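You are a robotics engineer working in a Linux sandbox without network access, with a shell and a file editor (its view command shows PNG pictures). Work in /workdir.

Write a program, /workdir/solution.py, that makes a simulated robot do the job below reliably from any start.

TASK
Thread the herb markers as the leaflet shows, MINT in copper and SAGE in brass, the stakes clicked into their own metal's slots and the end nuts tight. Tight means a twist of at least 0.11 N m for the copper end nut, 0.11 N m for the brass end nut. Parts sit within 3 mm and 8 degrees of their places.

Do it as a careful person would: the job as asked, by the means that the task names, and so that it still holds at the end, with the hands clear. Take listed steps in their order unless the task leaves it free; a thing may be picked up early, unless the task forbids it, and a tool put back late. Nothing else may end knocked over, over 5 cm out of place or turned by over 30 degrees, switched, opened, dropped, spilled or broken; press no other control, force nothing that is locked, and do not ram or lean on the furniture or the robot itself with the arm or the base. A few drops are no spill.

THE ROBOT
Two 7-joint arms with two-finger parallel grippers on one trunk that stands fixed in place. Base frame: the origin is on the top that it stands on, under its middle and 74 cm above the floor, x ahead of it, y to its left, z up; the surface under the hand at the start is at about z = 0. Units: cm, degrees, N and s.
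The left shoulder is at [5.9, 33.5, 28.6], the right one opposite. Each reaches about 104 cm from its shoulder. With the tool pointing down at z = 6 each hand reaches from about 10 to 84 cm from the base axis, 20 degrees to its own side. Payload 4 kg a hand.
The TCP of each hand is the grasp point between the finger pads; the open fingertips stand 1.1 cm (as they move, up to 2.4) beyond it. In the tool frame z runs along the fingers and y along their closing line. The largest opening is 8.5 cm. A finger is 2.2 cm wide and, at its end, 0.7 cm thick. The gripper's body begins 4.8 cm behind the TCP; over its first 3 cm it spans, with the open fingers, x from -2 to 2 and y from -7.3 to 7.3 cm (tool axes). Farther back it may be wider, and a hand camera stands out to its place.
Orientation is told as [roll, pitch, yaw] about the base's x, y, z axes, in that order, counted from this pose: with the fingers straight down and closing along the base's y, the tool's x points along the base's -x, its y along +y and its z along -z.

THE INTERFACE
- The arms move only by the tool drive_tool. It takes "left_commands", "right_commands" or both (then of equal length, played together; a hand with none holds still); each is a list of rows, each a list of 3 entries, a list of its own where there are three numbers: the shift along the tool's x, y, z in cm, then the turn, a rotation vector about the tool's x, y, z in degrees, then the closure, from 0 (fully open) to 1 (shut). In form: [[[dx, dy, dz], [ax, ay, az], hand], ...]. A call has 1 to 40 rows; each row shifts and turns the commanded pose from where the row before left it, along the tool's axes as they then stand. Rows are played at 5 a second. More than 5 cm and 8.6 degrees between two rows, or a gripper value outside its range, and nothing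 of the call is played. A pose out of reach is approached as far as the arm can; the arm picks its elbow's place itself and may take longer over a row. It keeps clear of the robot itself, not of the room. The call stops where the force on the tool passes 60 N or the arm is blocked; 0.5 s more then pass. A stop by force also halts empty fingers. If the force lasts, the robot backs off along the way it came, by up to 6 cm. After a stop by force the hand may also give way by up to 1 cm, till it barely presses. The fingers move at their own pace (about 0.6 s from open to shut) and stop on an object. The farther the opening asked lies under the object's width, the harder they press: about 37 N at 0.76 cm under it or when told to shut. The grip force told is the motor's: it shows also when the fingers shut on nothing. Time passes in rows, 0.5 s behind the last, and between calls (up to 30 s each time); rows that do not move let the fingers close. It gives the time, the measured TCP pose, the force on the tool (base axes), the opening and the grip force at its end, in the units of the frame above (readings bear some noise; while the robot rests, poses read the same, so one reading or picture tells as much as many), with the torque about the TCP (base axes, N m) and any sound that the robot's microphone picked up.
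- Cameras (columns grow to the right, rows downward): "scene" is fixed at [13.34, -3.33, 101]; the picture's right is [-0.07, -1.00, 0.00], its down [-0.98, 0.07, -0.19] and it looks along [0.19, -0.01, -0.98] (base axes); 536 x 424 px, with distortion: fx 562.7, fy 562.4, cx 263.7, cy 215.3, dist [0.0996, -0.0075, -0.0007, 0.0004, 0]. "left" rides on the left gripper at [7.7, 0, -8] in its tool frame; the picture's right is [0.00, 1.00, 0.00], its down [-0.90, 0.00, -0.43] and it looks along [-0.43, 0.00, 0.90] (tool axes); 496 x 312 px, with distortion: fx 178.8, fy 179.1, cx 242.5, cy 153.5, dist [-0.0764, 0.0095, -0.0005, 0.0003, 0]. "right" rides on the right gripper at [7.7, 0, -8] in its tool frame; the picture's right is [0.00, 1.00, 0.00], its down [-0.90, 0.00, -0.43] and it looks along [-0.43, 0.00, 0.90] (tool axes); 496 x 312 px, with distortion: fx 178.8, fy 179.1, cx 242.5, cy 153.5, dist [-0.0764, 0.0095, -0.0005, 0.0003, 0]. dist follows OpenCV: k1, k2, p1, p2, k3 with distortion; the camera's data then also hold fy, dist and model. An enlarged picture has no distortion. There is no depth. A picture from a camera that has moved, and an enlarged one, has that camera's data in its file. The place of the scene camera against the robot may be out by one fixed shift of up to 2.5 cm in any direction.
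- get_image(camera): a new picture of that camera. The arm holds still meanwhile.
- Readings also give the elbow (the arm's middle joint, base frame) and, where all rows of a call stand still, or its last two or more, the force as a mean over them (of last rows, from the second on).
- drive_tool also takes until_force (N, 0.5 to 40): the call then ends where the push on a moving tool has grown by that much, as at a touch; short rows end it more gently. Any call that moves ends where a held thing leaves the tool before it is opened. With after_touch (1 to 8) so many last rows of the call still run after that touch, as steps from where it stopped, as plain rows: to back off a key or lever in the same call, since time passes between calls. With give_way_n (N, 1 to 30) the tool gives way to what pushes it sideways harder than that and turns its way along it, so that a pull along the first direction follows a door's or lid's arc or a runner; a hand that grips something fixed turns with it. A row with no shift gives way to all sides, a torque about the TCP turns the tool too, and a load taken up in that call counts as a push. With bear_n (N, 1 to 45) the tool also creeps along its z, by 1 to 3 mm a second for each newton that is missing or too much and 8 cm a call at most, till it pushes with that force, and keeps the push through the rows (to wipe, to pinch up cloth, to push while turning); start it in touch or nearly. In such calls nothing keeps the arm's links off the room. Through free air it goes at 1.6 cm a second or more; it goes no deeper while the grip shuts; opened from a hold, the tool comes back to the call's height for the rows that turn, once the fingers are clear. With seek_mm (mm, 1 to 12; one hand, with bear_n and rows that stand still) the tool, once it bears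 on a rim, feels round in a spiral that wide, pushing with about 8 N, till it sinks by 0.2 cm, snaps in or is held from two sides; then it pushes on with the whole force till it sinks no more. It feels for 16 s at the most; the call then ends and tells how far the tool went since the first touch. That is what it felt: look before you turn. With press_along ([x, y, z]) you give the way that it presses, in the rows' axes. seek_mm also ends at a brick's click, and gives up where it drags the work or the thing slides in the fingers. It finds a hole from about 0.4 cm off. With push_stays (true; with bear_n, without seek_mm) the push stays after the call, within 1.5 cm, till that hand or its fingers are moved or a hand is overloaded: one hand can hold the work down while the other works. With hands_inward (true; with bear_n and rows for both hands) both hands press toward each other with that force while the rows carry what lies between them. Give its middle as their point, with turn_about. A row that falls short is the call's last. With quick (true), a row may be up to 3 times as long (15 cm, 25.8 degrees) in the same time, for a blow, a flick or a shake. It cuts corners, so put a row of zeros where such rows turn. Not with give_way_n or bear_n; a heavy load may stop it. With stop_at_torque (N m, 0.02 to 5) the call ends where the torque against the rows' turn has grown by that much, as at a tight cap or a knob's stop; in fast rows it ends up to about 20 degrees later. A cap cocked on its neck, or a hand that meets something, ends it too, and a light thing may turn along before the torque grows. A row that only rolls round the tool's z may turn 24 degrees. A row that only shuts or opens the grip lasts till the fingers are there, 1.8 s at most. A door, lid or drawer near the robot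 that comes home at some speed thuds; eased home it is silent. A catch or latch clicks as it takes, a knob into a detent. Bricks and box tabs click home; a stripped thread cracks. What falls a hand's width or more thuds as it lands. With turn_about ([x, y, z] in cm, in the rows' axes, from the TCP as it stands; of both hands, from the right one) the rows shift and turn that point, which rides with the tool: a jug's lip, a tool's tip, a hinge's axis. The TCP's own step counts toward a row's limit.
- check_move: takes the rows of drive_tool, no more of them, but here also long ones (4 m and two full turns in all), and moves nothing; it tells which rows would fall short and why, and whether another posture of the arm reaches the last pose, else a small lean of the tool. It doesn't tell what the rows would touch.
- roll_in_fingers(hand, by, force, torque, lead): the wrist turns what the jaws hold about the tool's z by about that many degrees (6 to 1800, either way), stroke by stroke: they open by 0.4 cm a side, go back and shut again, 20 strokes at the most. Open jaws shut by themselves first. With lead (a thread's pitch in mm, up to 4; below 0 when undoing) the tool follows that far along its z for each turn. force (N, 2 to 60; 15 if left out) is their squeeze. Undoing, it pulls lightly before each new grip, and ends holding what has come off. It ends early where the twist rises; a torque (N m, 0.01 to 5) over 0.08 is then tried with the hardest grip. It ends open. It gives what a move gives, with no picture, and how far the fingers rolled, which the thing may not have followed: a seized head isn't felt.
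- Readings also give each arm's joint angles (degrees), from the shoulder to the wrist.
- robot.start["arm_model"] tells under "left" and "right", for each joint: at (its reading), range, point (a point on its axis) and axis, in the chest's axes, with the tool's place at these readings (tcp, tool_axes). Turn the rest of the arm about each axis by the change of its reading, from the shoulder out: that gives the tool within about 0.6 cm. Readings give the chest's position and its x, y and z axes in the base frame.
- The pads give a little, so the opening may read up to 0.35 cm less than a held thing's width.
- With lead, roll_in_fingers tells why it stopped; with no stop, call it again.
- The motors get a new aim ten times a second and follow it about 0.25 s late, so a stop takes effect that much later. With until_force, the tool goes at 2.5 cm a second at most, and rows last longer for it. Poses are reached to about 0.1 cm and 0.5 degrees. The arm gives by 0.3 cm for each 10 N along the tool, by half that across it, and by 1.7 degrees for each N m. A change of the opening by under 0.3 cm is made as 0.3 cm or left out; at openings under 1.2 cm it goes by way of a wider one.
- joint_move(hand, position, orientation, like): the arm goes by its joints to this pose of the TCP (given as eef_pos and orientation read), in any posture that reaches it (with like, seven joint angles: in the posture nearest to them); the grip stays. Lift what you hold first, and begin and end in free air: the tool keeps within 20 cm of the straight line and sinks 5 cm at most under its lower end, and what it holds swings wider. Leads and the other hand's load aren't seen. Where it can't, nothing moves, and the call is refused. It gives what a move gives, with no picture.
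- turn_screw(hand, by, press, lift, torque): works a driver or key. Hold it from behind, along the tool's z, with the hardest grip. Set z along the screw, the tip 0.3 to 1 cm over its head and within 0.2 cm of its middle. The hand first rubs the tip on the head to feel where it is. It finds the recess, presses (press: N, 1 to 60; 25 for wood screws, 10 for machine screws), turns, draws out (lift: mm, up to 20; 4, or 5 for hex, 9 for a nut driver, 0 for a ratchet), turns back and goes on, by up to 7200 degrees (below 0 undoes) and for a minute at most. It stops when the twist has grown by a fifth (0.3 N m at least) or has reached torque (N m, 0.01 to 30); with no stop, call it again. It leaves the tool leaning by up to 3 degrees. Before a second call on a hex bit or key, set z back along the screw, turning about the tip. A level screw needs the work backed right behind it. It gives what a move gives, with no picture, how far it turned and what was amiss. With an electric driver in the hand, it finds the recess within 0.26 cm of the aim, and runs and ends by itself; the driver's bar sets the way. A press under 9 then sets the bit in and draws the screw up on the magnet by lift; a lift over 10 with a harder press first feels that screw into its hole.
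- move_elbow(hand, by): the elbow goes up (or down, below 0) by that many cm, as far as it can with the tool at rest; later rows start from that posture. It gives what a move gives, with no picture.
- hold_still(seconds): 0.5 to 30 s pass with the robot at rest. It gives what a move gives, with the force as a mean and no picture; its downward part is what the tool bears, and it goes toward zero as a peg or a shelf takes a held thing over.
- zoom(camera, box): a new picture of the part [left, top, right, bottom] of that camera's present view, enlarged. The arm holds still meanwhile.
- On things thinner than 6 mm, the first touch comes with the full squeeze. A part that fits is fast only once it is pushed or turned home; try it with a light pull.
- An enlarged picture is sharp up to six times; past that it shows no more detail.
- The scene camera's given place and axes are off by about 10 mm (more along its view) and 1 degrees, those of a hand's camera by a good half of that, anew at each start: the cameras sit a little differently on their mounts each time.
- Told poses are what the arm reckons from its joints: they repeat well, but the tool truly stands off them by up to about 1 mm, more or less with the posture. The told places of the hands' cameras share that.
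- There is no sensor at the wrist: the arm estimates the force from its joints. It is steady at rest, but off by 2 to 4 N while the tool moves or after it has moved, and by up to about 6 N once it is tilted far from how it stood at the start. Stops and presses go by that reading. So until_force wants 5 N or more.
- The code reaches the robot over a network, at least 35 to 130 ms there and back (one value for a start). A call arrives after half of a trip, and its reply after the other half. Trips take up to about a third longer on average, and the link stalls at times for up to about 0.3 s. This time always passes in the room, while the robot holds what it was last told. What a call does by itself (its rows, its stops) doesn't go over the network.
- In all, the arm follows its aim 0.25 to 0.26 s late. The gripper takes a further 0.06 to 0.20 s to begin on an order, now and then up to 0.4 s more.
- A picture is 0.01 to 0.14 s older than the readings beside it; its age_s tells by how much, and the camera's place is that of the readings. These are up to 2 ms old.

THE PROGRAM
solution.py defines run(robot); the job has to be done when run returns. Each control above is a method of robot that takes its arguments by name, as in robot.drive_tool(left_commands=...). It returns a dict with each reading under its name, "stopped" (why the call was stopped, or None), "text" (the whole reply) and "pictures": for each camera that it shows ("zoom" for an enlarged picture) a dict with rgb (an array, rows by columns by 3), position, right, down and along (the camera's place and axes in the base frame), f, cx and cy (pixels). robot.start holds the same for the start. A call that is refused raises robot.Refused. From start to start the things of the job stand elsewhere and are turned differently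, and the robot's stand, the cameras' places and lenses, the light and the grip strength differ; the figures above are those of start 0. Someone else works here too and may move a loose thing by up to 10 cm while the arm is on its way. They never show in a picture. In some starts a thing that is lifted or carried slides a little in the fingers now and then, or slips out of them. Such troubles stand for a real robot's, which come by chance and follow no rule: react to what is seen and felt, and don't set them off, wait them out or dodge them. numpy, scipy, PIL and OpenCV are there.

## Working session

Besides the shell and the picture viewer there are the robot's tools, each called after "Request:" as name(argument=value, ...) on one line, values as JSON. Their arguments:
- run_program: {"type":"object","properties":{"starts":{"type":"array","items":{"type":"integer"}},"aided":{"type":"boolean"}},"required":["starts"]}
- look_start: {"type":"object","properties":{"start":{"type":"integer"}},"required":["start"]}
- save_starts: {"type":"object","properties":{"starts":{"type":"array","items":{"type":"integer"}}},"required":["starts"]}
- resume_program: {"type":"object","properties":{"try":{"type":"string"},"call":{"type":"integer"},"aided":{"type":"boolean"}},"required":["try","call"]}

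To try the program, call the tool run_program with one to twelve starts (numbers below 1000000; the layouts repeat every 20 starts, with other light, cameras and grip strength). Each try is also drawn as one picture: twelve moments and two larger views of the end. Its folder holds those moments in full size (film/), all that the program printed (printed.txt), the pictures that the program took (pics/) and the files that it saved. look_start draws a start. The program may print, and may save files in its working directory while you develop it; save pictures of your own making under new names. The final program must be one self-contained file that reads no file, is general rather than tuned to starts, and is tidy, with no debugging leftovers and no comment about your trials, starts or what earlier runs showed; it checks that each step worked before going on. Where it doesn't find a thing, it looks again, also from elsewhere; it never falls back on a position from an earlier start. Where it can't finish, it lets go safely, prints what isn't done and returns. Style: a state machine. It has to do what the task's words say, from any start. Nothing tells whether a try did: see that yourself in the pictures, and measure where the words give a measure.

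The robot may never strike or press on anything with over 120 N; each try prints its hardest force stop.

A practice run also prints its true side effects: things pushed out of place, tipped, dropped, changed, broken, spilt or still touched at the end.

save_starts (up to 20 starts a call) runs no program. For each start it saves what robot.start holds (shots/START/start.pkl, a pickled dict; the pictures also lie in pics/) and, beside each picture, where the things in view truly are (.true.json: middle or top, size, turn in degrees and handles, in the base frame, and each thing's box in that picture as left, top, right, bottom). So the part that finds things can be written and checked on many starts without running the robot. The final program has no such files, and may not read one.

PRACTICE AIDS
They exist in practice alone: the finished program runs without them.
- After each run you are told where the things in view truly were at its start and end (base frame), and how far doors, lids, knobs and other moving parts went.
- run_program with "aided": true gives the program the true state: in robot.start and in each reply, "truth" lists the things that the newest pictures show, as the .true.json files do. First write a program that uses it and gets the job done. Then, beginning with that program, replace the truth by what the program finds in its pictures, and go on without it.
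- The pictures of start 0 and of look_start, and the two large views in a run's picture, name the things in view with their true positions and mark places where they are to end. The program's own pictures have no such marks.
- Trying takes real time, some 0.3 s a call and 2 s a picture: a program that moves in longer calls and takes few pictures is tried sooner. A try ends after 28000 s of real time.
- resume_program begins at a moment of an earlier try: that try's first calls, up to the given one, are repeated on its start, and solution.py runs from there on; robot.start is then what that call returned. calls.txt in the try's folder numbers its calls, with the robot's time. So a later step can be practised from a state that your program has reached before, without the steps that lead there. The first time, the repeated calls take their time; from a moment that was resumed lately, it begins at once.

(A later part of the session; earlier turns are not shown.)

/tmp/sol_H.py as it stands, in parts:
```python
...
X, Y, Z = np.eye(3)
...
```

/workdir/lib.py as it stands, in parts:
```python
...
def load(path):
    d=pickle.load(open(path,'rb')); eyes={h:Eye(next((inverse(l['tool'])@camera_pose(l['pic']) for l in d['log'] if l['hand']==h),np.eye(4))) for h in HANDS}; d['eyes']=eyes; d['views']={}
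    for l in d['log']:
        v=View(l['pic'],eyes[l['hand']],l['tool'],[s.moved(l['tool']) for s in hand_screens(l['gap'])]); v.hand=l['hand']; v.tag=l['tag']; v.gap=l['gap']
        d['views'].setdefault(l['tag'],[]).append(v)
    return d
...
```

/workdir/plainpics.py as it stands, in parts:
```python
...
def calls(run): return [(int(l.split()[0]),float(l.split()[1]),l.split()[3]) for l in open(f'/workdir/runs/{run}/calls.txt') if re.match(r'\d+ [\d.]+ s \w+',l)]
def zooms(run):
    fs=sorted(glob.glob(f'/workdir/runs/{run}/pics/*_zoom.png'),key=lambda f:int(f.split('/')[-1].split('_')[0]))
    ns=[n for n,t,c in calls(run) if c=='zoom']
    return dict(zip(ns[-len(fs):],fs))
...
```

```bash
cd /workdir && cat dev/g_shapes.py dev/d_view.py plainpics.py; cat t113.py | head -60
```

```text
# ---------------------------------------------------------------- the things of the kit

WORDS = {"copper": "MINT", "brass": "SAGE"}
JIG_TOP, SLOT_OFFSET = 7.4, 4.5
BLADE, COLLAR, ROD_TIP = 6.2, 1.2, 10.4
COLLAR_WIDTH, ROD_WIDTH = 1.8, 0.48


def jig_shape():
    """The top of the jig; x runs along the slots."""
    edges = [rectangle(7.985, 3.18, step=0.53)]
    for side, half in itertools.product((1, -1), ((1.977, 1.576), (0.77, 0.2))):
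        edges.append(rectangle(*half, middle=(side * SLOT_OFFSET, 0), step=0.23))
    return Shape(edges)


def stake_shape():
    """From the collar's underside, z runs up the rod and x across the blade."""
    width, thick = 0.68, 0.12
    out, end = turn(Y, np.linspace(90, 270, 21)) @ Z, (width - BLADE) * Z
    edges = [ring(0.89, COLLAR - 0.12, (1, 0), (0.7, 0.7)), ring(0.78, COLLAR, (0, 1))]
    for face in (Y, -Y):
        edges += [crease(width * side + thick * face - 0.1 * Z, width * side + thick * face + end, face, side, 0.37)
                  for side in (X, -X)]
        edges.append(np.hstack([end + thick * face + width * out, np.cross(Y, out), np.tile(face, (len(out), 1)), out]))
    collar, arc = [(0.6, 0), (0.78, 0), (0.86, 0.03), (0.89, 0.13), (0.89, 0.45)], np.radians([0, 25, 50, 75, 89])
    skins = [lathe(collar + [(0.89, 0.75), (0.89, COLLAR - 0.12)]),
             lathe([(0.24, z) for z in np.linspace(COLLAR + 0.5, ROD_TIP - 0.5, 18)]),
             lathe(np.column_stack([0.25 * np.cos(arc), ROD_TIP - 0.25 + 0.25 * np.sin(arc)]), 8),
             np.array([np.hstack([end + y * Y + width * out, out]) for y in np.linspace(-0.07, 0.07, 8)])]
    return Shape(edges, skins, [Block.between((-0.6, -0.6, 0.08), (0.6, 0.6, 1.0))])


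def cube_shape(holes):
    edges = [ring(0.31, side * 0.9, (0, side), count=12) for side in holes]
    for a, b in itertools.combinations(np.vstack([np.eye(3), -np.eye(3)]), 2):
        if a @ b == 0:
            along = 0.8 * np.cross(a, b)
            edges.append(crease(0.88 * (a + b) - along, 0.88 * (a + b) + along, a, b, 0.22))
    return Shape(edges)


def glass_shape():
    heights = np.linspace(-1, 1, 7)
    edges = [edge for side in (1, -1) for edge in (ring(0.715, side * 0.62, (0, side), (0.87, 0.5 * side), 24),
                                                   ring(0.3, side * 0.62, (0, side), count=14))]
    return Shape(edges, [lathe(np.column_stack([0.925 - 0.16 * heights ** 2, 0.62 * heights]))])


def nut_shape():
    arc = np.radians(np.linspace(20, 88, 7))
    skins = [lathe([(0.81, z) for z in np.linspace(-0.9, 0.24, 7)]),
             lathe(np.column_stack([0.77 * np.cos(arc), 0.28 + 0.645 * np.sin(arc)]))]
    edges = [ring(0.82, -0.9, (0, -1), (1, 0), 24), ring(0.81, 0.24, (1, 0), (0.6, 0.8), 24),
             ring(0.26, -0.9, (0, -1), count=12)]
    return Shape(edges, skins, [Block.between((-0.55, -0.55, -0.8), (0.55, 0.55, 0.55))])


JIG, STAKE, GLASS, NUT = jig_shape(), stake_shape(), glass_shape(), nut_shape()
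CUBE, PLAIN_CUBE = cube_shape((1, -1)), cube_shape(())


# ---------------------------------------------------------------- pictures

def camera_pose(picture):
    return pose(np.column_stack([picture[k] for k in ("right", "down", "along")]), picture["position"])


class Eye:
    """A camera's mount: the place in the tool frame that the robot tells, and how far it truly sits off that."""

    def __init__(self, mount=np.eye(4)):
        self.mount, self.error = mount, np.eye(4)


class View:
    """A picture with its camera, the pose of the tool that bears it, and the blocks that hide things in it."""

    def __init__(self, picture, eye, tool, screens=()):
        self.rgb = np.asarray(picture["rgb"], np.float32)
        self.smooth = cv2.GaussianBlur(self.rgb, (0, 0), 0.8)
        self.size = np.array(self.rgb.shape[1::-1])
        self.focal = np.array([picture["f"], picture.get("fy", picture["f"])], float)
        self.centre = np.array([picture["cx"], picture["cy"]], float)
        self.lens = np.array(picture.get("dist", np.zeros(5)), float)
        self.eye, self.tool, self.told, self.screens = eye, tool, tool @ eye.mount, list(screens)

    @property
    def frame(self):
        return self.told @ self.eye.error

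    @property
    def place(self):
        return self.frame[:3, 3]

    def pixels(self, local):
        """Where points given in the camera's own axes fall in the picture."""
        flat = local[..., :2] / np.maximum(local[..., 2:], 1e-3)
        if self.lens.any():
            k1, k2, p1, p2, k3 = self.lens
            x, y = flat[..., 0], flat[..., 1]
            r2 = x * x + y * y
            flat = flat * (1 + r2 * (k1 + r2 * (k2 + r2 * k3)))[..., None] + np.stack(
                [2 * p1 * x * y + p2 * (r2 + 2 * x * x), p1 * (r2 + 2 * y * y) + 2 * p2 * x * y], axis=-1)
        return flat * self.focal + self.centre

    def project(self, points):
        return self.pixels(carry(inverse(self.frame), points))

    def scale(self, point):
        """Pixels to a cm at a point."""
        return self.focal[0] / max(carry(inverse(self.frame), point)[2], 1.0)

    def frames(self, points):
        at = self.project(points)
        return ((at >= 1) & (at <= self.size - 2)).all(axis=-1)

    def shows(self, points):
        shown = self.frames(points)
        for screen in self.screens:
            shown &= ~screen.hides(self.place, points)
        return shown

    def colours(self, points, image=None):
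        return sample(self.smooth if image is None else image, self.project(points))


def sample(image, at):
    """The image's values at an array of pixel places."""
    rows = np.clip(at, -1e4, 1e4).astype(np.float32).reshape(-1, at.shape[-2], 2)
    values = cv2.remap(image, rows, None, cv2.INTER_LINEAR, borderMode=cv2.BORDER_REPLICATE)
    return values.reshape(at.shape[:-1] + image.shape[2:])


def from_above(view, low, high, height, cm_per_pixel):
    """The same picture as the camera would have taken it looking straight down on a patch of a level plane."""
    xs, ys = np.arange(high[0], low[0], -cm_per_pixel), np.arange(high[1], low[1], -cm_per_pixel)
    plane = grid(xs, ys, [height]).reshape(len(xs), len(ys), 3)
    blur = 0.45 * cm_per_pixel * view.scale(plane.mean(axis=(0, 1)))
    source = cv2.GaussianBlur(view.rgb, (0, 0), blur) if blur > 0.5 else view.rgb
    x, y, z = view.place
    picture = {"rgb": view.colours(plane, source), "f": (z - height) / cm_per_pixel,
               "cx": (high[1] - y) / cm_per_pixel, "cy": (high[0] - x) / cm_per_pixel}
    out = View(picture, Eye(), pose(np.column_stack([-Y, -X, -Z]), view.place))
    out.plane, out.seen = plane, view.shows(plane)
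    return out


def shrunk(view, point, half, cm_per_pixel):
    """A small square picture round a point, taken as if the camera faced it."""
    count = int(half / cm_per_pixel)
    far = np.linalg.norm(point - view.place)
    axes = swing(view.frame[:3, 2], point - view.place) @ view.frame[:3, :3]
    steps = np.arange(-count, count + 1) * cm_per_pixel
    plane = (point + grid(steps, steps) @ axes[:, 1::-1].T).reshape(len(steps), len(steps), 3)
    blur = 0.45 * cm_per_pixel * view.scale(point)
    source = cv2.GaussianBlur(view.rgb, (0, 0), blur) if blur > 0.5 else view.rgb
    picture = {"rgb": view.colours(plane, source), "f": far / cm_per_pixel, "cx": count, "cy": count}
    out = View(picture, Eye(), pose(axes, view.place), view.screens)
    out.seen = view.frames(plane)
    return out
# helper for plain runs: zoom pictures by call number
import sys,glob,re,json,cv2,numpy as np
def calls(run): return [(int(l.split()[0]),float(l.split()[1]),l.split()[3]) for l in open(f'/workdir/runs/{run}/calls.txt') if re.match(r'\d+ [\d.]+ s \w+',l)]
def zooms(run):
    fs=sorted(glob.glob(f'/workdir/runs/{run}/pics/*_zoom.png'),key=lambda f:int(f.split('/')[-1].split('_')[0]))
    ns=[n for n,t,c in calls(run) if c=='zoom']
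    return dict(zip(ns[-len(fs):],fs))
def sheet(items,cols,scale):
    ims=[]
    for tag,f in items:
        im=cv2.resize(cv2.imread(f),None,fx=scale,fy=scale,interpolation=cv2.INTER_AREA); cv2.putText(im,str(tag),(4,18),0,.6,(0,255,255),2); ims.append(im)
    while len(ims)%cols: ims.append(ims[0]*0)
    cv2.imwrite('/workdir/v/m.png',np.vstack([np.hstack(ims[i:i+cols]) for i in range(0,len(ims),cols)]))
if __name__=='__main__':
    Z=zooms(sys.argv[1]); sheet([(n,Z[int(n)]) for n in sys.argv[4:]],int(sys.argv[2]),float(sys.argv[3]))
from t111 import *
import types
E=pickle.load(open('v/eyes99.pkl','rb'))
def V(n,h,gap=3.):
    v=view(n,gap); v.eye.error=E[h]; return v
rig=types.SimpleNamespace(); b=Bench(rig); b.boards={h:pose(place=(0,200,0)) for h in HANDS}
b.stacks={m:[GLASS_BEAD]+[CUBES[c] for c in WORDS[m][::-1]] for m in WORDS}
J0=pose(turn(Z,6.3+180),(28.4,-12,7.4))
if __name__=='__main__':
  ims=[]
  for n,h in ((534,'left'),(534,'right'),(565,'left'),(565,'right'),(576,'right'),(579,'right'),(582,'right'),(585,'right'),(594,'right')):
    b.jig=J0.copy(); b.publish(); v=V(n,h,1.7 if n==565 else 3); v.screens+=rig.screens
    if n==565: v.screens.append(Block(v.tool@pose(place=1.5*Z),(0,0,0),1.3))
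    m=b.track_jig(v); print(n,h,m,b.jig[:3,3],round(heading(b.jig[:3,0]),1),'seat',b.seat('copper')[:2,3],'tool',v.tool[:2,3])
  for n in(561,566):
    v=V(n,'right',1.7); F=v.tool@pose(np.diag([-1.,1,-1]),(0,0,1.4)); r=in_fingers(NUTS['copper'],F,v,.4); r=in_fingers(NUTS['copper'],r,v,.07); H=inverse(v.tool)@r; print(n,H[:3,3],H[:3,2],agreement(NUT,r,v)); ims.append(overlay(v,NUT,r))
  montage(ims,'v/m.png',2,1.4)
```

```bash
cd /workdir && cat t111.py; python3 - <<'E'
from plainpics import *
C=calls('049_start158'); Z=zooms('049_start158')
import json
for n,t,c in C[175:300]:
    if c=='zoom':
        j=json.load(open(Z[n].replace('.png','.json')))
        print(n,t,np.round(j['position'],1),end=' | ')
print()
print(' '.join(f"{n}{c[0]}" for n,t,c in C[175:300]))
E
```

```text
from lib import *
from plainpics import zooms
import json,sys
run='045_start99'; Zs=zooms(run)
def pic(f):
    d=json.load(open(f[:-4]+'.json')); d['rgb']=cv2.imread(f)[...,::-1]; return d
mount=pose(np.array([[0,1,0],[-.9,0,-.43],[-.43,0,.9]]).T/np.array([1,.9975,.9975]),(7.7,0,-8))
def view(n,gap=3.):
    p=pic(Zs[n]); tool=camera_pose(p)@inverse(mount)
    return View(p,Eye(mount),tool,[s.moved(tool) for s in hand_screens(gap)])
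if __name__=='__main__':
  ims=[]
  for n in (500,509,525,534,565,576,579,582,585,594):
    v=view(n); J,s=find_level(JIG,[v],np.array((22,-18.)),np.array((34,-5.)),JIG_TOP,np.arange(-10,30,2.))
    print(n,'tool',v.tool[:3,3],v.tool[:3,2],round(heading(-v.tool[:3,0])),'jig',J[:3,3],round(heading(J[:3,0]),1),round(s,2),'copper seat',carry(J,(-4.5,0,0))[:2])
    if n>=534: im=overlay(v,JIG,J); cv2.putText(im,str(n),(4,18),0,.6,(0,255,255),2); ims.append(im)
  montage(ims,'v/m.png',3,1)
178 415.7 [ 32.7 -24.7   8.6] | 181 419.8 [30.3 -8.  14.8] | 187 427.6 [ 27.8 -10.1  21.2] | 189 429.3 [17.9 -0.2 21.2] | 192 435.0 [26.7 -4.3 16.7] | 196 438.9 [26.6 -4.2 10.7] | 200 444.2 [29.8  8.5 31.4] | 201 444.4 [29.9  8.4 31.5] | 209 455.3 [35.7 10.3 32.2] | 210 455.5 [35.7 10.2 32.2] | 213 464.0 [19.5 40.8 22.2] | 215 465.8 [29.5 30.9 22.2] | 218 474.9 [35.8 44.6 16.2] | 222 478.7 [35.  43.8 10.4] | 226 484.7 [20.7 -3.2 30.3] | 227 484.9 [20.7 -3.3 30.3] | 235 495.8 [19.5 -9.4 29. ] | 236 496.0 [19.5 -9.4 29. ] | 239 501.1 [30.2 11.  22.2] | 241 502.9 [40.1 21.  22.2] | 244 506.6 [32.2 11.  17.8] | 248 510.4 [32.3 11.1 11.8] | 252 515.7 [29.8 -3.4 31.8] | 253 516.0 [29.8 -3.4 31.8] | 261 527.0 [28.6 -9.4 32.2] | 262 527.3 [28.6 -9.4 32.2] | 265 531.6 [38.5 14.2 22.2] | 267 533.6 [48.3 24.  22.2] | 270 543.3 [48.2 21.2 17.8] | 274 547.0 [48.2 21.3 11.8] | 278 551.6 [30.1  4.6 31.8] | 279 551.8 [30.1  4.6 31.9] | 287 562.0 [36.2  3.4 32.1] | 288 562.1 [36.2  3.4 32.2] | 290 565.4 [35.7 24.8 22.2] | 292 567.2 [35.6 38.9 22.3] | 295 572.2 [39.6 27.4 17.1] | 299 576.1 [39.1 27.7 11.1] | 
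176d 177d 178z 179d 180j 181z 182d 183d 184d 185d 186j 187z 188d 189z 190d 191j 192z 193d 194d 195d 196z 197d 198j 199j 200z 201z 202d 203d 204d 205d 206d 207d 208d 209z 210z 211j 212j 213z 214d 215z 216d 217j 218z 219d 220d 221d 222z 223d 224j 225j 226z 227z 228d 229d 230d 231d 232d 233d 234d 235z 236z 237j 238j 239z 240d 241z 242d 243j 244z 245d 246d 247d 248z 249d 250j 251j 252z 253z 254d 255d 256d 257d 258d 259d 260d 261z 262z 263j 264j 265z 266d 267z 268d 269j 270z 271d 272d 273d 274z 275d 276j 277j 278z 279z 280d 281d 282d 283d 284d 285d 286d 287z 288z 289j 290z 291d 292z 293d 294j 295z 296d 297d 298d 299z 300d
```

```bash
cd /workdir && python3 plainpics.py 049_start158 4 0.75 222 227 235 236 252 261 278 287 && cp v/m.png v/m1.png && python3 - <<'E'
from plainpics import *
C=calls('049_start158'); Z=zooms('049_start158')
import json
for n,t,c in C[300:500]:
    if c=='zoom':
        j=json.load(open(Z[n].replace('.png','.json')))
        print(n,np.round(j['position']).astype(int),end=' | ')
print()
print(' '.join(f"{n}{c[0]}" for n,t,c in C[300:500]))
E
```

```text
303 [30 -4 31] | 304 [30 -4 31] | 312 [ 29 -10  31] | 313 [ 29 -10  31] | 316 [22  8 22] | 318 [32 18 22] | 321 [32 15 17] | 325 [32 14 11] | 329 [30  5 32] | 330 [30  5 32] | 338 [36  4 32] | 339 [36  4 32] | 342 [50 24 22] | 344 [40 33 22] | 347 [49 28 17] | 351 [49 28 11] | 355 [39  3 32] | 356 [39  3 32] | 364 [45  2 32] | 365 [45  2 32] | 367 [45 25 22] | 369 [45 38 22] | 372 [48 31 18] | 376 [48 31 12] | 380 [21 -2 32] | 381 [21 -2 32] | 389 [20 -8 32] | 390 [20 -8 32] | 393 [20 29 22] | 395 [20 15 22] | 398 [22 26 19] | 402 [21 27 13] | 406 [26  5 33] | 407 [26  5 33] | 415 [20  6 34] | 416 [20  6 34] | 419 [ 36 -35  22] | 421 [ 36 -21  22] | 424 [ 39 -24  17] | 428 [ 39 -24  11] | 432 [ 35 -10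  45] | 434 [34  0 21] | 436 [ 24 -10  21] | 440 [42 -3 15] | 444 [41 -4  9] | 448 [ 28 -10  20] | 450 [ 28 -10  20] | 457 [28  2 22] | 459 [18 -8 22] | 462 [18 -6 17] | 466 [18 -6 11] | 470 [26 -2 31] | 471 [26 -2 31] | 479 [37 -9 32] | 480 [37 -8 32] | 483 [38  8 32] | 
301j 302j 303z 304z 305d 306d 307d 308d 309d 310d 311d 312z 313z 314j 315j 316z 317d 318z 319d 320j 321z 322d 323d 324d 325z 326d 327j 328j 329z 330z 331d 332d 333d 334d 335d 336d 337d 338z 339z 340j 341j 342z 343d 344z 345d 346j 347z 348d 349d 350d 351z 352d 353j 354j 355z 356z 357d 358d 359d 360d 361d 362d 363d 364z 365z 366j 367z 368d 369z 370d 371j 372z 373d 374d 375d 376z 377d 378j 379j 380z 381z 382d 383d 384d 385d 386d 387d 388d 389z 390z 391j 392j 393z 394d 395z 396d 397j 398z 399d 400d 401d 402z 403d 404j 405j 406z 407z 408d 409d 410d 411d 412d 413d 414d 415z 416z 417j 418j 419z 420d 421z 422d 423j 424z 425d 426d 427d 428z 429d 430j 431j 432z 433j 434z 435d 436z 437j 438d 439j 440z 441d 442d 443d 444z 445d 446j 447j 448z 449j 450z 451d 452d 453d 454d 455j 456j 457z 458d 459z 460d 461j 462z 463d 464d 465d 466z 467d 468j 469j 470z 471z 472d 473d 474d 475d 476d 477d 478d 479z 480z 481d 482j 483z 484d 485r 486d 487r 488d 489r 490d 491r 492d 493r 494d 495r 496d 497r 498d 499r 500d
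```

View /workdir/v/m1.png

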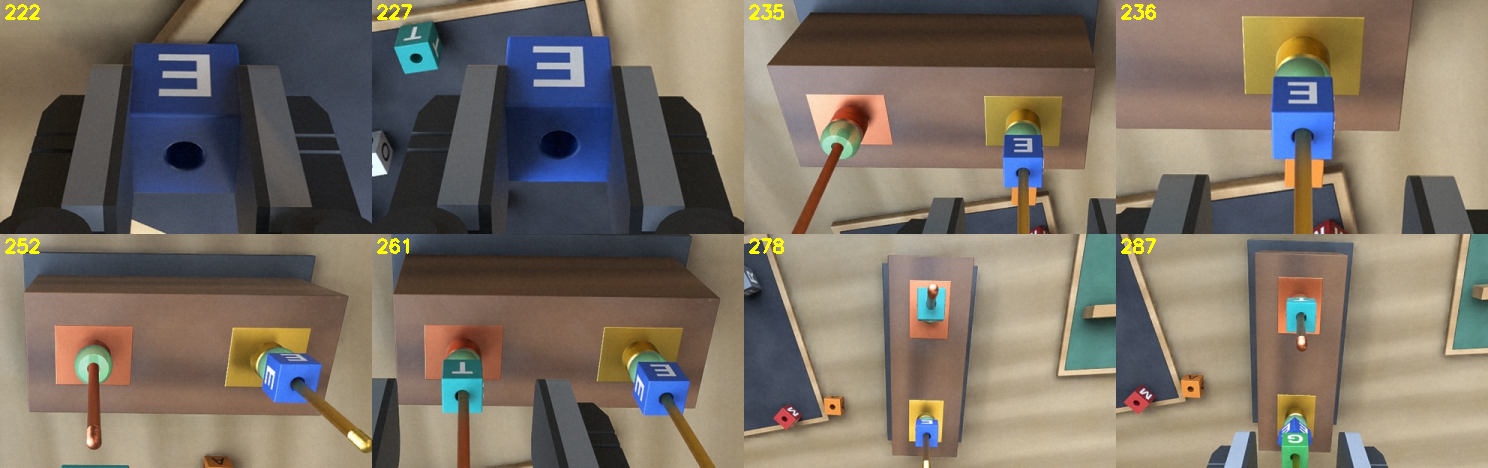

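```bash
cd /workdir && python3 - <<'E'
from plainpics import *
Z=zooms('049_start158'); C=calls('049_start158')
print([(n,t,c) for n,t,c in C[276:290]])
print([(n,t,c) for n,t,c in C[224:237]])
def crop(n,box):
    im=cv2.imread(Z[n])[box[1]:box[3],box[0]:box[2]]; im=cv2.resize(im,(360,360),interpolation=cv2.INTER_CUBIC); cv2.putText(im,str(n),(4,18),0,.6,(0,255,255),2); return im
ims=[crop(261,(330,120,450,240)),crop(278,(190,202,300,312)),crop(287,(190,202,300,312)),crop(288,(92,0,404,312))]
cv2.imwrite('v/m.png',np.hstack(ims))
E
```

```text
[(277, 551.6, 'joint_move'), (278, 551.6, 'zoom'), (279, 551.8, 'zoom'), (280, 552.6, 'drive_tool'), (281, 553.4, 'drive_tool'), (282, 555.7, 'drive_tool'), (283, 558.3, 'drive_tool'), (284, 559.2, 'drive_tool'), (285, 560.8, 'drive_tool'), (286, 561.9, 'drive_tool'), (287, 562.0, 'zoom'), (288, 562.1, 'zoom'), (289, 565.3, 'joint_move'), (290, 565.4, 'zoom')]
[(225, 484.6, 'joint_move'), (226, 484.7, 'zoom'), (227, 484.9, 'zoom'), (228, 485.8, 'drive_tool'), (229, 486.5, 'drive_tool'), (230, 488.9, 'drive_tool'), (231, 492.1, 'drive_tool'), (232, 493.0, 'drive_tool'), (233, 494.6, 'drive_tool'), (234, 495.7, 'drive_tool'), (235, 495.8, 'zoom'), (236, 496.0, 'zoom'), (237, 499.2, 'joint_move')]
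```

View /workdir/v/m.png

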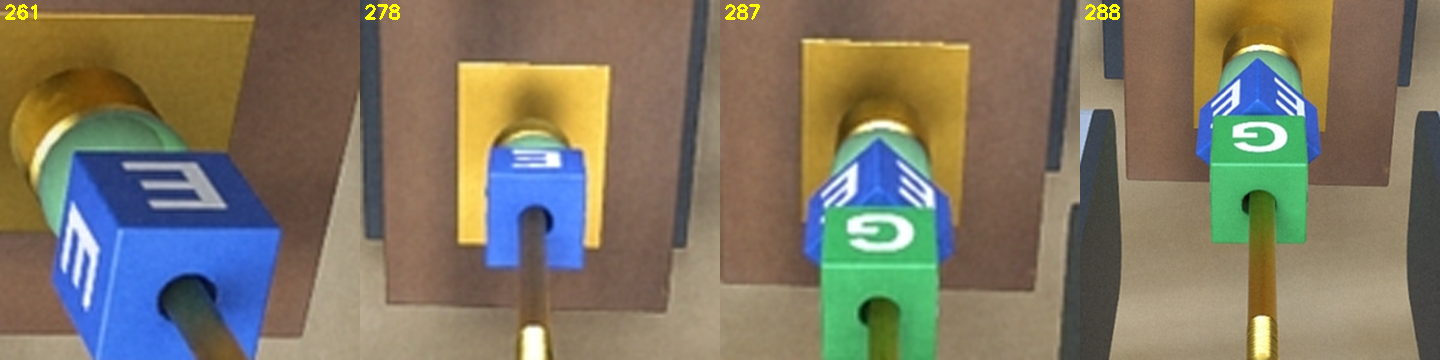

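```bash
cd /workdir && python3 - <<'E'
from plainpics import *
C=calls('049_start199'); Z=zooms('049_start199')
import json
for n,t,c in C[560:640]:
    if c=='zoom':
        j=json.load(open(Z[n].replace('.png','.json')))
        print(n,np.round(j['position']).astype(int),end=' | ')
print()
print(' '.join(f"{n}{c[0]}@{t:.0f}" for n,t,c in C[560:640]))
E
sed -n 1,105p dev/i_survey.py
```

```text
567 [ 37 -10  32] | 568 [ 37 -10  32] | 572 [ 28 -51  13] | 576 [ 26 -49   8] | 579 [ 44 -31  14] | 585 [ 52 -44  21] | 587 [ 42 -34  21] | 590 [ 49 -36  17] | 594 [ 49 -36  11] | 598 [ 44 -32  40] | 600 [ 53 -34  21] | 602 [ 44 -25  21] | 606 [ 44 -25  40] | 609 [ 54 -34  21] | 611 [ 44 -24  21] | 615 [ 44 -25  40] | 618 [ 54 -34  21] | 620 [ 44 -25  21] | 623 [ 44 -25  40] | 626 [ 54 -34  21] | 628 [ 44 -25  21] | 632 [ 44 -25  40] | 635 [ 54 -34  21] | 637 [ 44 -25  21] | 
561r@1270 562d@1274 563r@1286 564d@1287 565d@1288 566d@1289 567z@1289 568z@1290 569d@1296 570j@1298 571j@1301 572z@1302 573d@1302 574d@1304 575d@1305 576z@1305 577d@1307 578j@1310 579z@1310 580d@1312 581d@1313 582d@1314 583d@1316 584j@1319 585z@1319 586d@1320 587z@1321 588d@1325 589j@1326 590z@1327 591d@1328 592d@1329 593d@1330 594z@1330 595d@1332 596j@1336 597j@1338 598z@1339 599j@1345 600z@1346 601d@1348 602z@1348 603j@1377 604j@1379 605j@1395 606z@1395 607j@1401 608j@1404 609z@1404 610d@1406 611z@1406 612j@1429 613j@1432 614j@1445 615z@1445 616j@1449 617j@1454 618z@1454 619d@1456 620z@1456 621j@1484 622j@1500 623z@1500 624j@1504 625j@1509 626z@1509 627d@1511 628z@1512 629j@1539 630j@1542 631j@1558 632z@1558 633j@1561 634j@1567 635z@1567 636d@1569 637z@1569 638j@1592 639j@1595 640j@1608


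# ---------------------------------------------------------------- surveying the table

LOW, HIGH = np.array([4.0, -62.0]), np.array([62.0, 56.0])
BOARD_TOP, RIM = 0.8, 0.55
BOARD_HALVES = {"left": (9.0, 11.0), "right": (11.0, 10.0)}


def find_level(shape, views, low, high, height, yaws):
    """The level pose of a flat outline that fits best in any of the views, and how well it fits."""
    found = []
    for view in views:
        guess = search_plane(shape, [view], low, high, height, turn(Z, yaws), 0.17)[0]
        frame, share = fit(shape, guess, [view], (1, 1, 1.2, 0.01, 0.01, 3), (0.3, 0.2, 0.2))
        found.append((pose(frame[:3, :3], (*frame[:2, 3], height)),
                      share * view.shows(carry(frame, shape.edges[:, :3])).mean()))
    return max(found, key=lambda pair: pair[1])


def find_board(side, views):
    half_x, half_y = BOARD_HALVES[side]
    shape = Shape([rectangle(half_x - inset, half_y - inset, step=0.8) for inset in (0, RIM)])
    low, high = ((5, -5), (60, 55)) if side == "left" else ((5, -55), (60, 5))
    return find_level(shape, views, low, high, BOARD_TOP, np.arange(-12, 12.1, 1))


def find_leaflet(views):
    """The leaflet's frame: the middle of its foot, with z up its sloping face. It is whiter than what borders it."""
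    foot, up = np.linspace(-20.3, 20.3, 16), np.linspace(1, 9, 6)
    inside = np.vstack([grid([0], foot, [0.5]), grid([0], (-20.6, 20.6), up)])
    outside = np.vstack([grid([-0.35], foot, [-0.6]), grid([0], (-21.7, 21.7), up)])
    places = grid(np.arange(25, 66, 0.5), np.arange(-25, 25.1, 0.75), [0.0])
    best = (-np.inf, None)
    whiteness = [np.dstack([light.min(axis=2), 1.5 * (light[..., 2] - light[..., 0])])
                 for light in (np.log(view.smooth + 8) for view in views)]
    for yaw in np.arange(-8, 8.1, 2):
        rotation = turn(Z, yaw) @ turn(Y, 30)
        inner, outer = (places[:, None] + points @ rotation.T for points in (inside, outside))
        scores = sum((np.clip((view.colours(inner, white) - view.colours(outer, white)).min(axis=-1), -0.1, 0.25)
                      * view.shows(inner)).mean(axis=1) for view, white in zip(views, whiteness)) / len(views)
        best = max(best, (scores.max(), pose(rotation, places[scores.argmax()])), key=lambda pair: pair[0])
    return best[::-1]


def chroma(rgb):
    return (rgb + 4) / (rgb + 4).sum(axis=-1, keepdims=True)


class Heaps:
    """Crumpled cloths: large patches unlike the table in colour, taken to rise from their edges."""

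    CELL, SLOPE, TOP = 0.5, 1.2, 11.0

    def __init__(self, views, known):
        votes = 0
        self.corner = HIGH + 12
        for view in views:
            above = from_above(view, LOW - 12, self.corner, 0.0, self.CELL)
            free = above.seen & ~np.any([block.hides(view.place, above.plane) for block in known], axis=0)
            colour = chroma(above.rgb)
            odd = np.linalg.norm(colour - np.median(colour[free], axis=0), axis=-1) > 0.13
            votes = votes + free * np.where(odd, 1.0, -1.0)
        cloth = ndimage.binary_opening(ndimage.binary_closing(votes > 0, iterations=1), np.ones((7, 7)))
        cloth = ndimage.distance_transform_edt(ndimage.distance_transform_edt(~cloth) <= 4) > 4
        cloth[0, 0] = True
        self.outside = self.CELL * (ndimage.distance_transform_edt(~cloth) - ndimage.distance_transform_edt(cloth))

    def distance(self, points):
        cells = np.clip(np.round((self.corner - points[..., :2]) / self.CELL), 0, np.array(self.outside.shape) - 1)
        outside = self.outside[tuple(np.moveaxis(cells.astype(int), -1, 0))]
        heights = points[..., 2]
        return np.maximum((self.SLOPE * outside + heights - 1.5) / np.hypot(self.SLOPE, 1), heights - self.TOP)


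def beside(image, offset):
    """The image with each pixel replaced by the one that lies so many columns and rows from it."""
    return cv2.warpAffine(image, np.column_stack([np.eye(2), np.round(offset)]), image.shape[1::-1],
                          flags=cv2.WARP_INVERSE_MAP, borderMode=cv2.BORDER_REPLICATE)


def bead_contrast(rgb, cell):
    """How far each place in a picture from above is unlike all round it, and closed in by an edge on all sides."""
    light = np.log(cv2.GaussianBlur(rgb, (0, 0), 0.1 / cell) + 10)
    mean = light.mean(axis=2, keepdims=True)
    features = np.concatenate([2.0 * (light - mean), 0.8 * mean], axis=2)
    inner, slopes = cv2.GaussianBlur(features, (0, 0), 0.25 / cell), np.gradient(features, axis=(1, 0))
    ways, unlike, closed = turn(Z, np.arange(0, 360, 7.5))[:, :2, 0], np.inf, np.inf
    for way in ways:
        unlike = np.minimum(unlike, np.linalg.norm(inner - beside(inner, 2.1 / cell * way), axis=2))
    for way in ways[::3]:
        edge = np.linalg.norm(np.tensordot(way, slopes, 1), axis=2)
        closed = np.minimum(closed, np.max([beside(edge, far / cell * way) for far in np.linspace(0.7, 1.3, 5)], 0))
    return cv2.GaussianBlur(unlike, (0, 0), 0.5 / cell) / 3 + cv2.GaussianBlur(closed, (0, 0), 0.3 / cell) * 0.4 / cell


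def spots_in(view, low, high, height, cell=0.15):
    """Places, colours and contrasts of the bead-sized patches in an overview."""
    above = from_above(view, low, high, height, cell)
    contrast = bead_contrast(above.rgb, cell) * ndimage.binary_erosion(above.seen, iterations=int(1 / cell))
    peaks = (contrast == ndimage.maximum_filter(contrast, int(2.4 / cell))) & (contrast > 0.125)
    disc = grid(*[np.arange(-4, 5)] * 2)
    disc = disc[np.abs(np.hypot(*disc.T) - 3.5) < 1] * 0.15 / cell
    return [(above.plane[v, u], np.median(sample(above.rgb, (disc + (u, v))[None])[0], axis=0), contrast[v, u])
            for v, u in np.argwhere(peaks)]
```

```bash
cd /workdir && sed -n 1,320p dev/f_rig.py
```

```text
# ---------------------------------------------------------------- moving and looking

class Setback(Exception):
    """A step did not work; it may be tried again."""


class Refusal(Setback):
    """The robot would not carry out a call."""


class OutOfReach(Setback):
    """An arm has no pose for what it is to do."""


SWIVELS = np.arange(-50.0, 81.0, 10.0)
NO_LOAD = np.zeros((0, 4))


class Rig:
    """The robot with its last readings, the poses it was told to hold and the things around it."""

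    def __init__(self, robot):
        self.robot, self.state = robot, robot.start
        chest = pose(np.array(self.state["chest axes"]).T, self.state["chest position"])
        self.arms = {h: Arm(self.state["arm_model"][h], chest) for h in HANDS}
        self.eyes = {h: Eye(inverse(self.tool(h)) @ camera_pose(self.state["pictures"][h])) for h in HANDS}
        self.aims = {h: self.tool(h) for h in HANDS}
        self.closures = dict.fromkeys(HANDS, 0.0)
        self.loads = dict.fromkeys(HANDS, NO_LOAD)
        self.met = {h: [] for h in HANDS}
        self.trails = {h: collections.deque(maxlen=12) for h in HANDS}
        self.things, self.screens, self.sounds = {}, [], ""
        self.lenses = {h: self.view(h, self.state["pictures"][h]) for h in HANDS}

    def call(self, name, **arguments):
        try:
            self.state = {**self.state, **getattr(self.robot, name)(**arguments)}
        except self.robot.Refused as refusal:
            raise Refusal(f"{name} was refused: {refusal}") from refusal
        self.sounds += "".join(line for line in self.state["text"].splitlines() if line.startswith("heard"))
        return self.state

    def check_for_drop(self):
        if "left the tool" in str(self.state["stopped"]):
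            raise Setback("it has slipped out of the fingers")

    def tool(self, hand):
        turned = Rotation.from_euler("xyz", self.state[f"{hand}_orientation"], degrees=True)
        return pose(turned.as_matrix() @ DOWN, self.state[f"{hand}_eef_pos"])

    def joints(self, hand):
        return np.array(self.state[f"{hand}_joint angles"], float)

    def gap(self, hand):
        return float(self.state[f"{hand}_finger_gap"])

    def force(self, hand):
        return np.array(self.state[f"{hand}_wrist_force"], float)

    # --- what is in the way

    def robot_blocks(self, hand, with_load=False):
        """The trunk, both arms' feet and the other arm."""
        other = OTHER[hand]
        arm, tool = self.arms[other], self.tool(other)
        elbow, wrist, _ = (a[0] for a in arm.forward(self.joints(other)))
        feet = [Block.capsule(a.shoulder * (1, 1, 0), a.shoulder, 5.5) for a in self.arms.values()]
        limbs = [Block.capsule(arm.shoulder, elbow, 6), Block.capsule(elbow, wrist, 6)]
        gripper = [block.moved(tool) for block in hand_blocks(self.gap(other))]
        return TRUNK + feet + limbs + gripper + self.load_blocks(other) * with_load

    def load_blocks(self, hand):
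        return [Block(self.tool(hand) @ pose(place=ball[:3]), (0, 0, 0), ball[3]) for ball in self.loads[hand]]

    def blocks(self, but=()):
        return [block for name, blocks in self.things.items() if name not in but for block in blocks]

    def hand_room(self, hand, tools, gap=None, but=(), load=None):
        """The least clearance of the hand and its load at each of the tool poses."""
        balls = hand_balls(self.gap(hand) if gap is None else gap)
        balls = place_balls(tools, np.vstack([balls, self.loads[hand] if load is None else load]))
        return np.minimum(clearance(balls, self.blocks(but)), clearance(balls, self.robot_blocks(hand, True)) - 0.3)

    def arm_room(self, hand, joints):
        return clearance(arm_balls(self.arms[hand], joints), self.blocks() + self.robot_blocks(hand))

    def line_room(self, hand, start, goal):
        """The least clearance of the hand on a straight move without a turn."""
        return self.hand_room(hand, np.linspace(start, goal, 9)).min()

    def posture(self, hand, tools):
        """The best joint angles for the first of the poses that serve for all of them, and their cost."""
        arm = self.arms[hand]
        options = np.stack([arm.postures(tool, SWIVELS) for tool in tools])
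        slack = arm.slack(options).min(axis=0)
        room = self.arm_room(hand, options.reshape(-1, 7)).reshape(len(tools), -1).min(axis=0)
        jumps = np.abs(options - options[0]).max(axis=(0, 2))
        lift, twist = options[..., 1].min(axis=0), options[..., 5].min(axis=0)
        fit = (slack >= (10, 6, 10, 2.5, 10, 5, 10)).all(axis=1) & (room > 1) & (jumps < 100) & (twist > 12)
        fit &= carry(tools[0], -arm.links[2] * Z)[0] > -3
        cost = (np.maximum(1 - slack / (30, 20, 30, 10, 30, 20, 40), 0) ** 2).sum(axis=1) * 3
        cost += ((SWIVELS - 25) / 50) ** 2 + np.maximum(1 - room / 6, 0)
        cost += np.maximum(1 - lift / 15, 0) + np.maximum(1 - twist / 35, 0)
        cost += np.abs(options[0] - self.joints(hand)).max(axis=1) / 300
        cost += sum(3 * (np.abs(options - joints)[..., :6].max(axis=2).min(axis=0) < 20) for joints in self.met[hand])
        best = int(np.argmin(np.where(fit, cost, np.inf)))
        return (options[0, best], float(cost[best])) if fit[best] else (None, np.inf)

    def reaches(self, hand, tools):
        return self.posture(hand, tools)[0] is not None

    # --- moves

    def settle(self, hand, aim):
        """Notes the commanded pose: the aim, unless the move was stopped or has ended elsewhere."""
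        tool = self.tool(hand)
        near = np.linalg.norm(tool[:3, 3] - aim[:3, 3]) < 0.4 and turn_between(tool, aim) < 2
        self.aims[hand] = aim if near and not self.state["stopped"] else tool

    def corrected(self, hand, goal):
        """The aim that brings the tool to a goal close by, if it stays as far off its aim as it is now."""
        return self.aims[hand] @ inverse(self.tool(hand)) @ goal

    def drive(self, hand, rows, **options):
        self.call("drive_tool", **{f"{hand}_commands": rows}, **options)

    def rest_rows(self, hand, count):
        return [[[0.0] * 3, [0.0] * 3, self.closures[hand]]] * count

    def glide(self, hand, goal, step=2.5, **options):
        """A straight move; tells whether it got there."""
        start = self.aims[hand]
        shift = goal[:3, 3] - start[:3, 3]
        twist = Rotation.from_matrix(start[:3, :3].T @ goal[:3, :3]).as_rotvec()
        count = int(np.clip(np.ceil(max(np.linalg.norm(shift) / step, np.degrees(np.linalg.norm(twist)) / 6)), 1, 40))
        axes = start[:3, :3] @ Rotation.from_rotvec(np.outer(np.arange(count) / count, twist)).as_matrix()
        self.drive(hand, [[(shift @ a / count).tolist(), np.degrees(twist / count).tolist(), self.closures[hand]]
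                          for a in axes], **options)
        self.settle(hand, goal)
        tool = self.tool(hand)
        return not self.state["stopped"] and np.linalg.norm(tool[:3, 3] - goal[:3, 3]) < 0.4

    def go(self, hand, goal, step=2.5):
        """A straight move through free air; if the arm meets something, it goes back and shuns that posture."""
        start = self.aims[hand]
        if not self.glide(hand, goal, step) and (self.state["stopped"] or not self.glide(hand, goal, step)):
            self.check_for_drop()
            reason = self.state["stopped"] or "out of reach"
            self.met[hand].append(self.joints(hand))
            self.glide(hand, start, step)
            raise Setback(f"the {hand} hand did not get to its goal: {reason}")

    def grip(self, hand, gap):
        self.closures[hand] = float(np.clip(1 - gap / OPEN, 0, 1))
        self.drive(hand, self.rest_rows(hand, 1))
        return self.gap(hand)

    def room(self, hand, joints):
        """The least clearance of the arm, its hand and its load, and the TCP's place, for rows of joint angles."""
        tools = self.arms[hand].forward(joints)[2]
        return np.minimum(self.hand_room(hand, tools), self.arm_room(hand, joints)), tools[:, :3, 3]

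    def path_is_free(self, hand, start, end, margin):
        """Whether the joints can turn evenly from one posture to another; near a tight end less room will do."""
        room, places = self.room(hand, np.linspace(start, end, 8 + int(np.abs(end - start).max() / 2)))
        ramps = [room[k] - 0.3 + np.linalg.norm(places - places[k], axis=1) * margin / 8 for k in (0, -1)]
        return bool((room >= np.minimum(np.minimum(*ramps), margin)).all())

    def waypoints(self, hand, start, end):
        """Free postures for a way: above it, high on the arm's own side, strewn round these, or lately passed."""
        arm = self.arms[hand]
        frames = arm.forward(np.linspace(start, end, 5))[2]
        level = frames[::4, 2, 3].max()
        tools = [shifted(frame, Z * (level + rise - frame[2, 3])) for rise in (1, 4, 8) for frame in frames]
        tools += [shifted(frame, Z * max(height - frame[2, 3], 3)) for height in (22, 30, 38) for frame in frames[::2]]
        tools += [pose(downward(yaw), (32, 17 * arm.side, 34)) for yaw in (0, 90, -90, 180)]
        stops = [stop for stop, _ in (self.posture(hand, [tool]) for tool in tools) if stop is not None]
        seeds = np.array([start, end] * 3 + stops)
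        strewn = np.random.default_rng(0).normal(seeds, np.linspace(4, 30, 9)[:, None, None])
        stops = np.vstack([*stops, *strewn, *self.trails[hand]])
        room, places = self.room(hand, stops)
        handy = (arm.slack(stops).min(axis=1) > 2.5) & (stops[:, 1::2].min(axis=1) > 6)
        return stops[handy & (room > 2.8) & (np.abs(places - (30, 0, 25)) < (25, 48, 25)).all(axis=1)]

    def shortest_way(self, hand, stops, lengths, margin):
        """The stops between the first and the last, or None. A leg is only tested once the shortest way needs it."""
        last, free = len(stops) - 1, set()
        for _ in range(400):
            before, way = dijkstra(lengths, indices=0, return_predecessors=True)[1], [last]
            while way[0] > 0:
                way.insert(0, before[way[0]])
            if way[0] < 0:
                break
            untested = set(zip(way, way[1:])) - free
            if not untested:
                return stops[way[1:-1]]
            leg = min(untested, key=lambda leg: (leg[0] != 0, leg[1] != last))
            if self.path_is_free(hand, stops[leg[0]], stops[leg[1]], margin):
                free.add(leg)
            else:
                lengths[leg] = lengths[leg[::-1]] = np.inf
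        return None

    def route(self, hand, start, end):
        """The postures to pass through between two others. A load is kept on a short and low way if there is one."""
        if self.path_is_free(hand, start, end, 2.5):
            return []
        stops = np.vstack([start, self.waypoints(hand, start, end), end])
        places = self.arms[hand].forward(stops)[2][:, :3, 3]
        turns, spans = np.abs(stops[:, None] - stops).max(axis=-1), np.linalg.norm(places[:, None] - places, axis=-1)
        for margin, degrees_a_cm in [(2.5, 8)] * bool(len(self.loads[hand])) + [(2.5, 0), (1.2, 0)]:
            way = self.shortest_way(hand, stops, 25 + turns + degrees_a_cm * spans, margin)
            if way is not None:
                return way
        self.met[hand].append(end)
        raise OutOfReach(f"there is no free way for the {hand} arm")

    def joint_move(self, hand, goal, posture):
        """Gives the reason if the move was stopped."""
        angles = Rotation.from_matrix(goal[:3, :3] @ DOWN).as_euler("xyz", degrees=True)
        self.call("joint_move", hand=hand, position=goal[:3, 3].tolist(), orientation=angles.tolist(),
                  like=posture.tolist())
        self.settle(hand, goal)
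        return self.state["stopped"]

    def turn_joints(self, hand, start, end, goal=None):
        """Turns the joints evenly, in stages so short that the robot has no cause to choose another way."""
        tools = self.arms[hand].forward(np.linspace(start, end, 21))[2]
        goal, places = tools[-1] if goal is None else goal, tools[:, :3, 3]
        stray = np.linalg.norm(places - np.linspace(places[0], places[-1], 21), axis=1).max()
        if stray < 14 and min(places[0, 2], places[-1, 2]) - places[:, 2].min() < 3.5:
            try:
                reason = self.joint_move(hand, goal, end)
            except Refusal:
                if np.abs(end - start).max() < 15:
                    raise
            else:
                if not reason:
                    return
                self.check_for_drop()
                self.met[hand] += [self.joints(hand), end]
                self.joint_move(hand, tools[0], start)
                raise Setback(f"the {hand} arm did not get to its goal: {reason}")
        self.turn_joints(hand, start, (start + end) / 2)
        self.turn_joints(hand, (start + end) / 2, end, goal)

    def travel(self, hand, goal, posture=None):
        """Takes the tool to a pose, round whatever is in the way."""
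        posture = self.posture(hand, [goal])[0] if posture is None else posture
        if posture is None:
            raise OutOfReach(f"the {hand} arm cannot reach its goal")
        stops = self.route(hand, self.joints(hand), posture)
        self.trails[hand].extend([self.joints(hand), *stops])
        for stop in stops:
            self.turn_joints(hand, self.joints(hand), stop)
        self.turn_joints(hand, self.joints(hand), posture, goal)

    def park(self, hand):
        """Takes a hand to its own side, out of the other's way."""
        place = (40, 40 * self.arms[hand].side, 32)
        if np.linalg.norm(self.tool(hand)[:3, 3] - place) > 3:
            goals = [pose(downward(yaw), place) for yaw in range(0, 360, 30)]
            self.travel(hand, min(goals, key=lambda goal: self.posture(hand, [goal])[1]))

    def choose(self, hand, options):
        """Of options (a cost, tool poses, notes), the cheapest within reach: its poses, a posture and its notes."""
        best = (np.inf, None)
        for cost, tools, *notes in sorted(options, key=lambda option: option[0]):
            if cost >= best[0]:
                break
            posture, strain = self.posture(hand, tools)
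            best = min(best, (cost + strain, tools, posture, *notes), key=lambda row: row[0])
        if best[1] is None:
            raise OutOfReach(f"the {hand} arm finds no pose for its next move")
        return best[1:]

    # --- pictures

    def view(self, hand, picture):
        tool = self.tool(hand)
        fingers = [screen.moved(tool) for screen in hand_screens(self.gap(hand))]
        return View(picture, self.eyes[hand], tool, fingers + self.robot_blocks(hand) + self.screens)

    def look_round(self, hand):
        return self.view(hand, self.call("get_image", camera=hand)["pictures"][hand])

    def look(self, hand, points, spare=0.0):
        """An enlarged picture that takes in the points with so many cm to spare."""
        lens, points = self.lenses[hand], np.atleast_2d(points)
        local = carry(inverse(self.tool(hand) @ lens.eye.mount @ lens.eye.error), points)
        at = np.clip(lens.pixels(local), 0, lens.size)
        extent = np.ptp(at, axis=0) + 2 * spare * lens.focal[0] / max(np.linalg.norm(local, axis=1).min(), 1.0)
        size = lens.size * np.clip((extent / lens.size).max(), 1 / 6, 1)
        corner = np.clip((at.min(axis=0) + at.max(axis=0) - size) / 2, 0, lens.size - size)
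        box = [int(round(v)) for v in (*corner, *(corner + size))]
        return self.view(hand, self.call("zoom", camera=hand, box=box)["pictures"]["zoom"])

    @staticmethod
    def viewpoint(target, distance, yaw, lean=0.0, aside=0.0):
        """The tool pose from which the camera sees a target clear of the fingers."""
        rotation = downward(yaw, lean)
        return pose(rotation, np.asarray(target) - rotation @ (CAMERA + distance * unit((-0.2, 0, 1)) + aside * Y))

    def take_vantage(self, hand, target, distance, lean=0.0, asides=(0,), shunned=()):
        """Goes where the camera sees a target, unlike the shunned poses; gives the poses that are so far aside."""
        self.park(OTHER[hand])
        options, around = [], target + 1.2 * grid((-1, 1), (-1, 1), (0, 0.7))
        screens = self.screens + self.robot_blocks(hand)
        for yaw, more, farther in itertools.product(range(0, 360, 45), (0, 15, -15, 30, -30), (0, 6)):
            tools = [self.viewpoint(target, distance + farther, yaw, lean + more, aside) for aside in asides]
            if self.line_room(hand, tools[0], tools[-1]) > 2:
                hidden = np.mean([np.any([screen.hides(carry(tool, CAMERA), around) for screen in screens], axis=0)
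                                  for tool in tools])
                repeats = sum(turn_between(tools[0], tool) < 60 for tool in shunned)
                options.append((abs(more) / 30 + farther / 4 + 6 * hidden + 2 * repeats, tools))
        tools, posture = self.choose(hand, options)
        self.travel(hand, tools[0], posture)
        return tools
```

```bash
cd /workdir && python3 plainpics.py 049_start199 4 0.75 579 585 594 598 600 602 606 611
```

```text
(no output)
```

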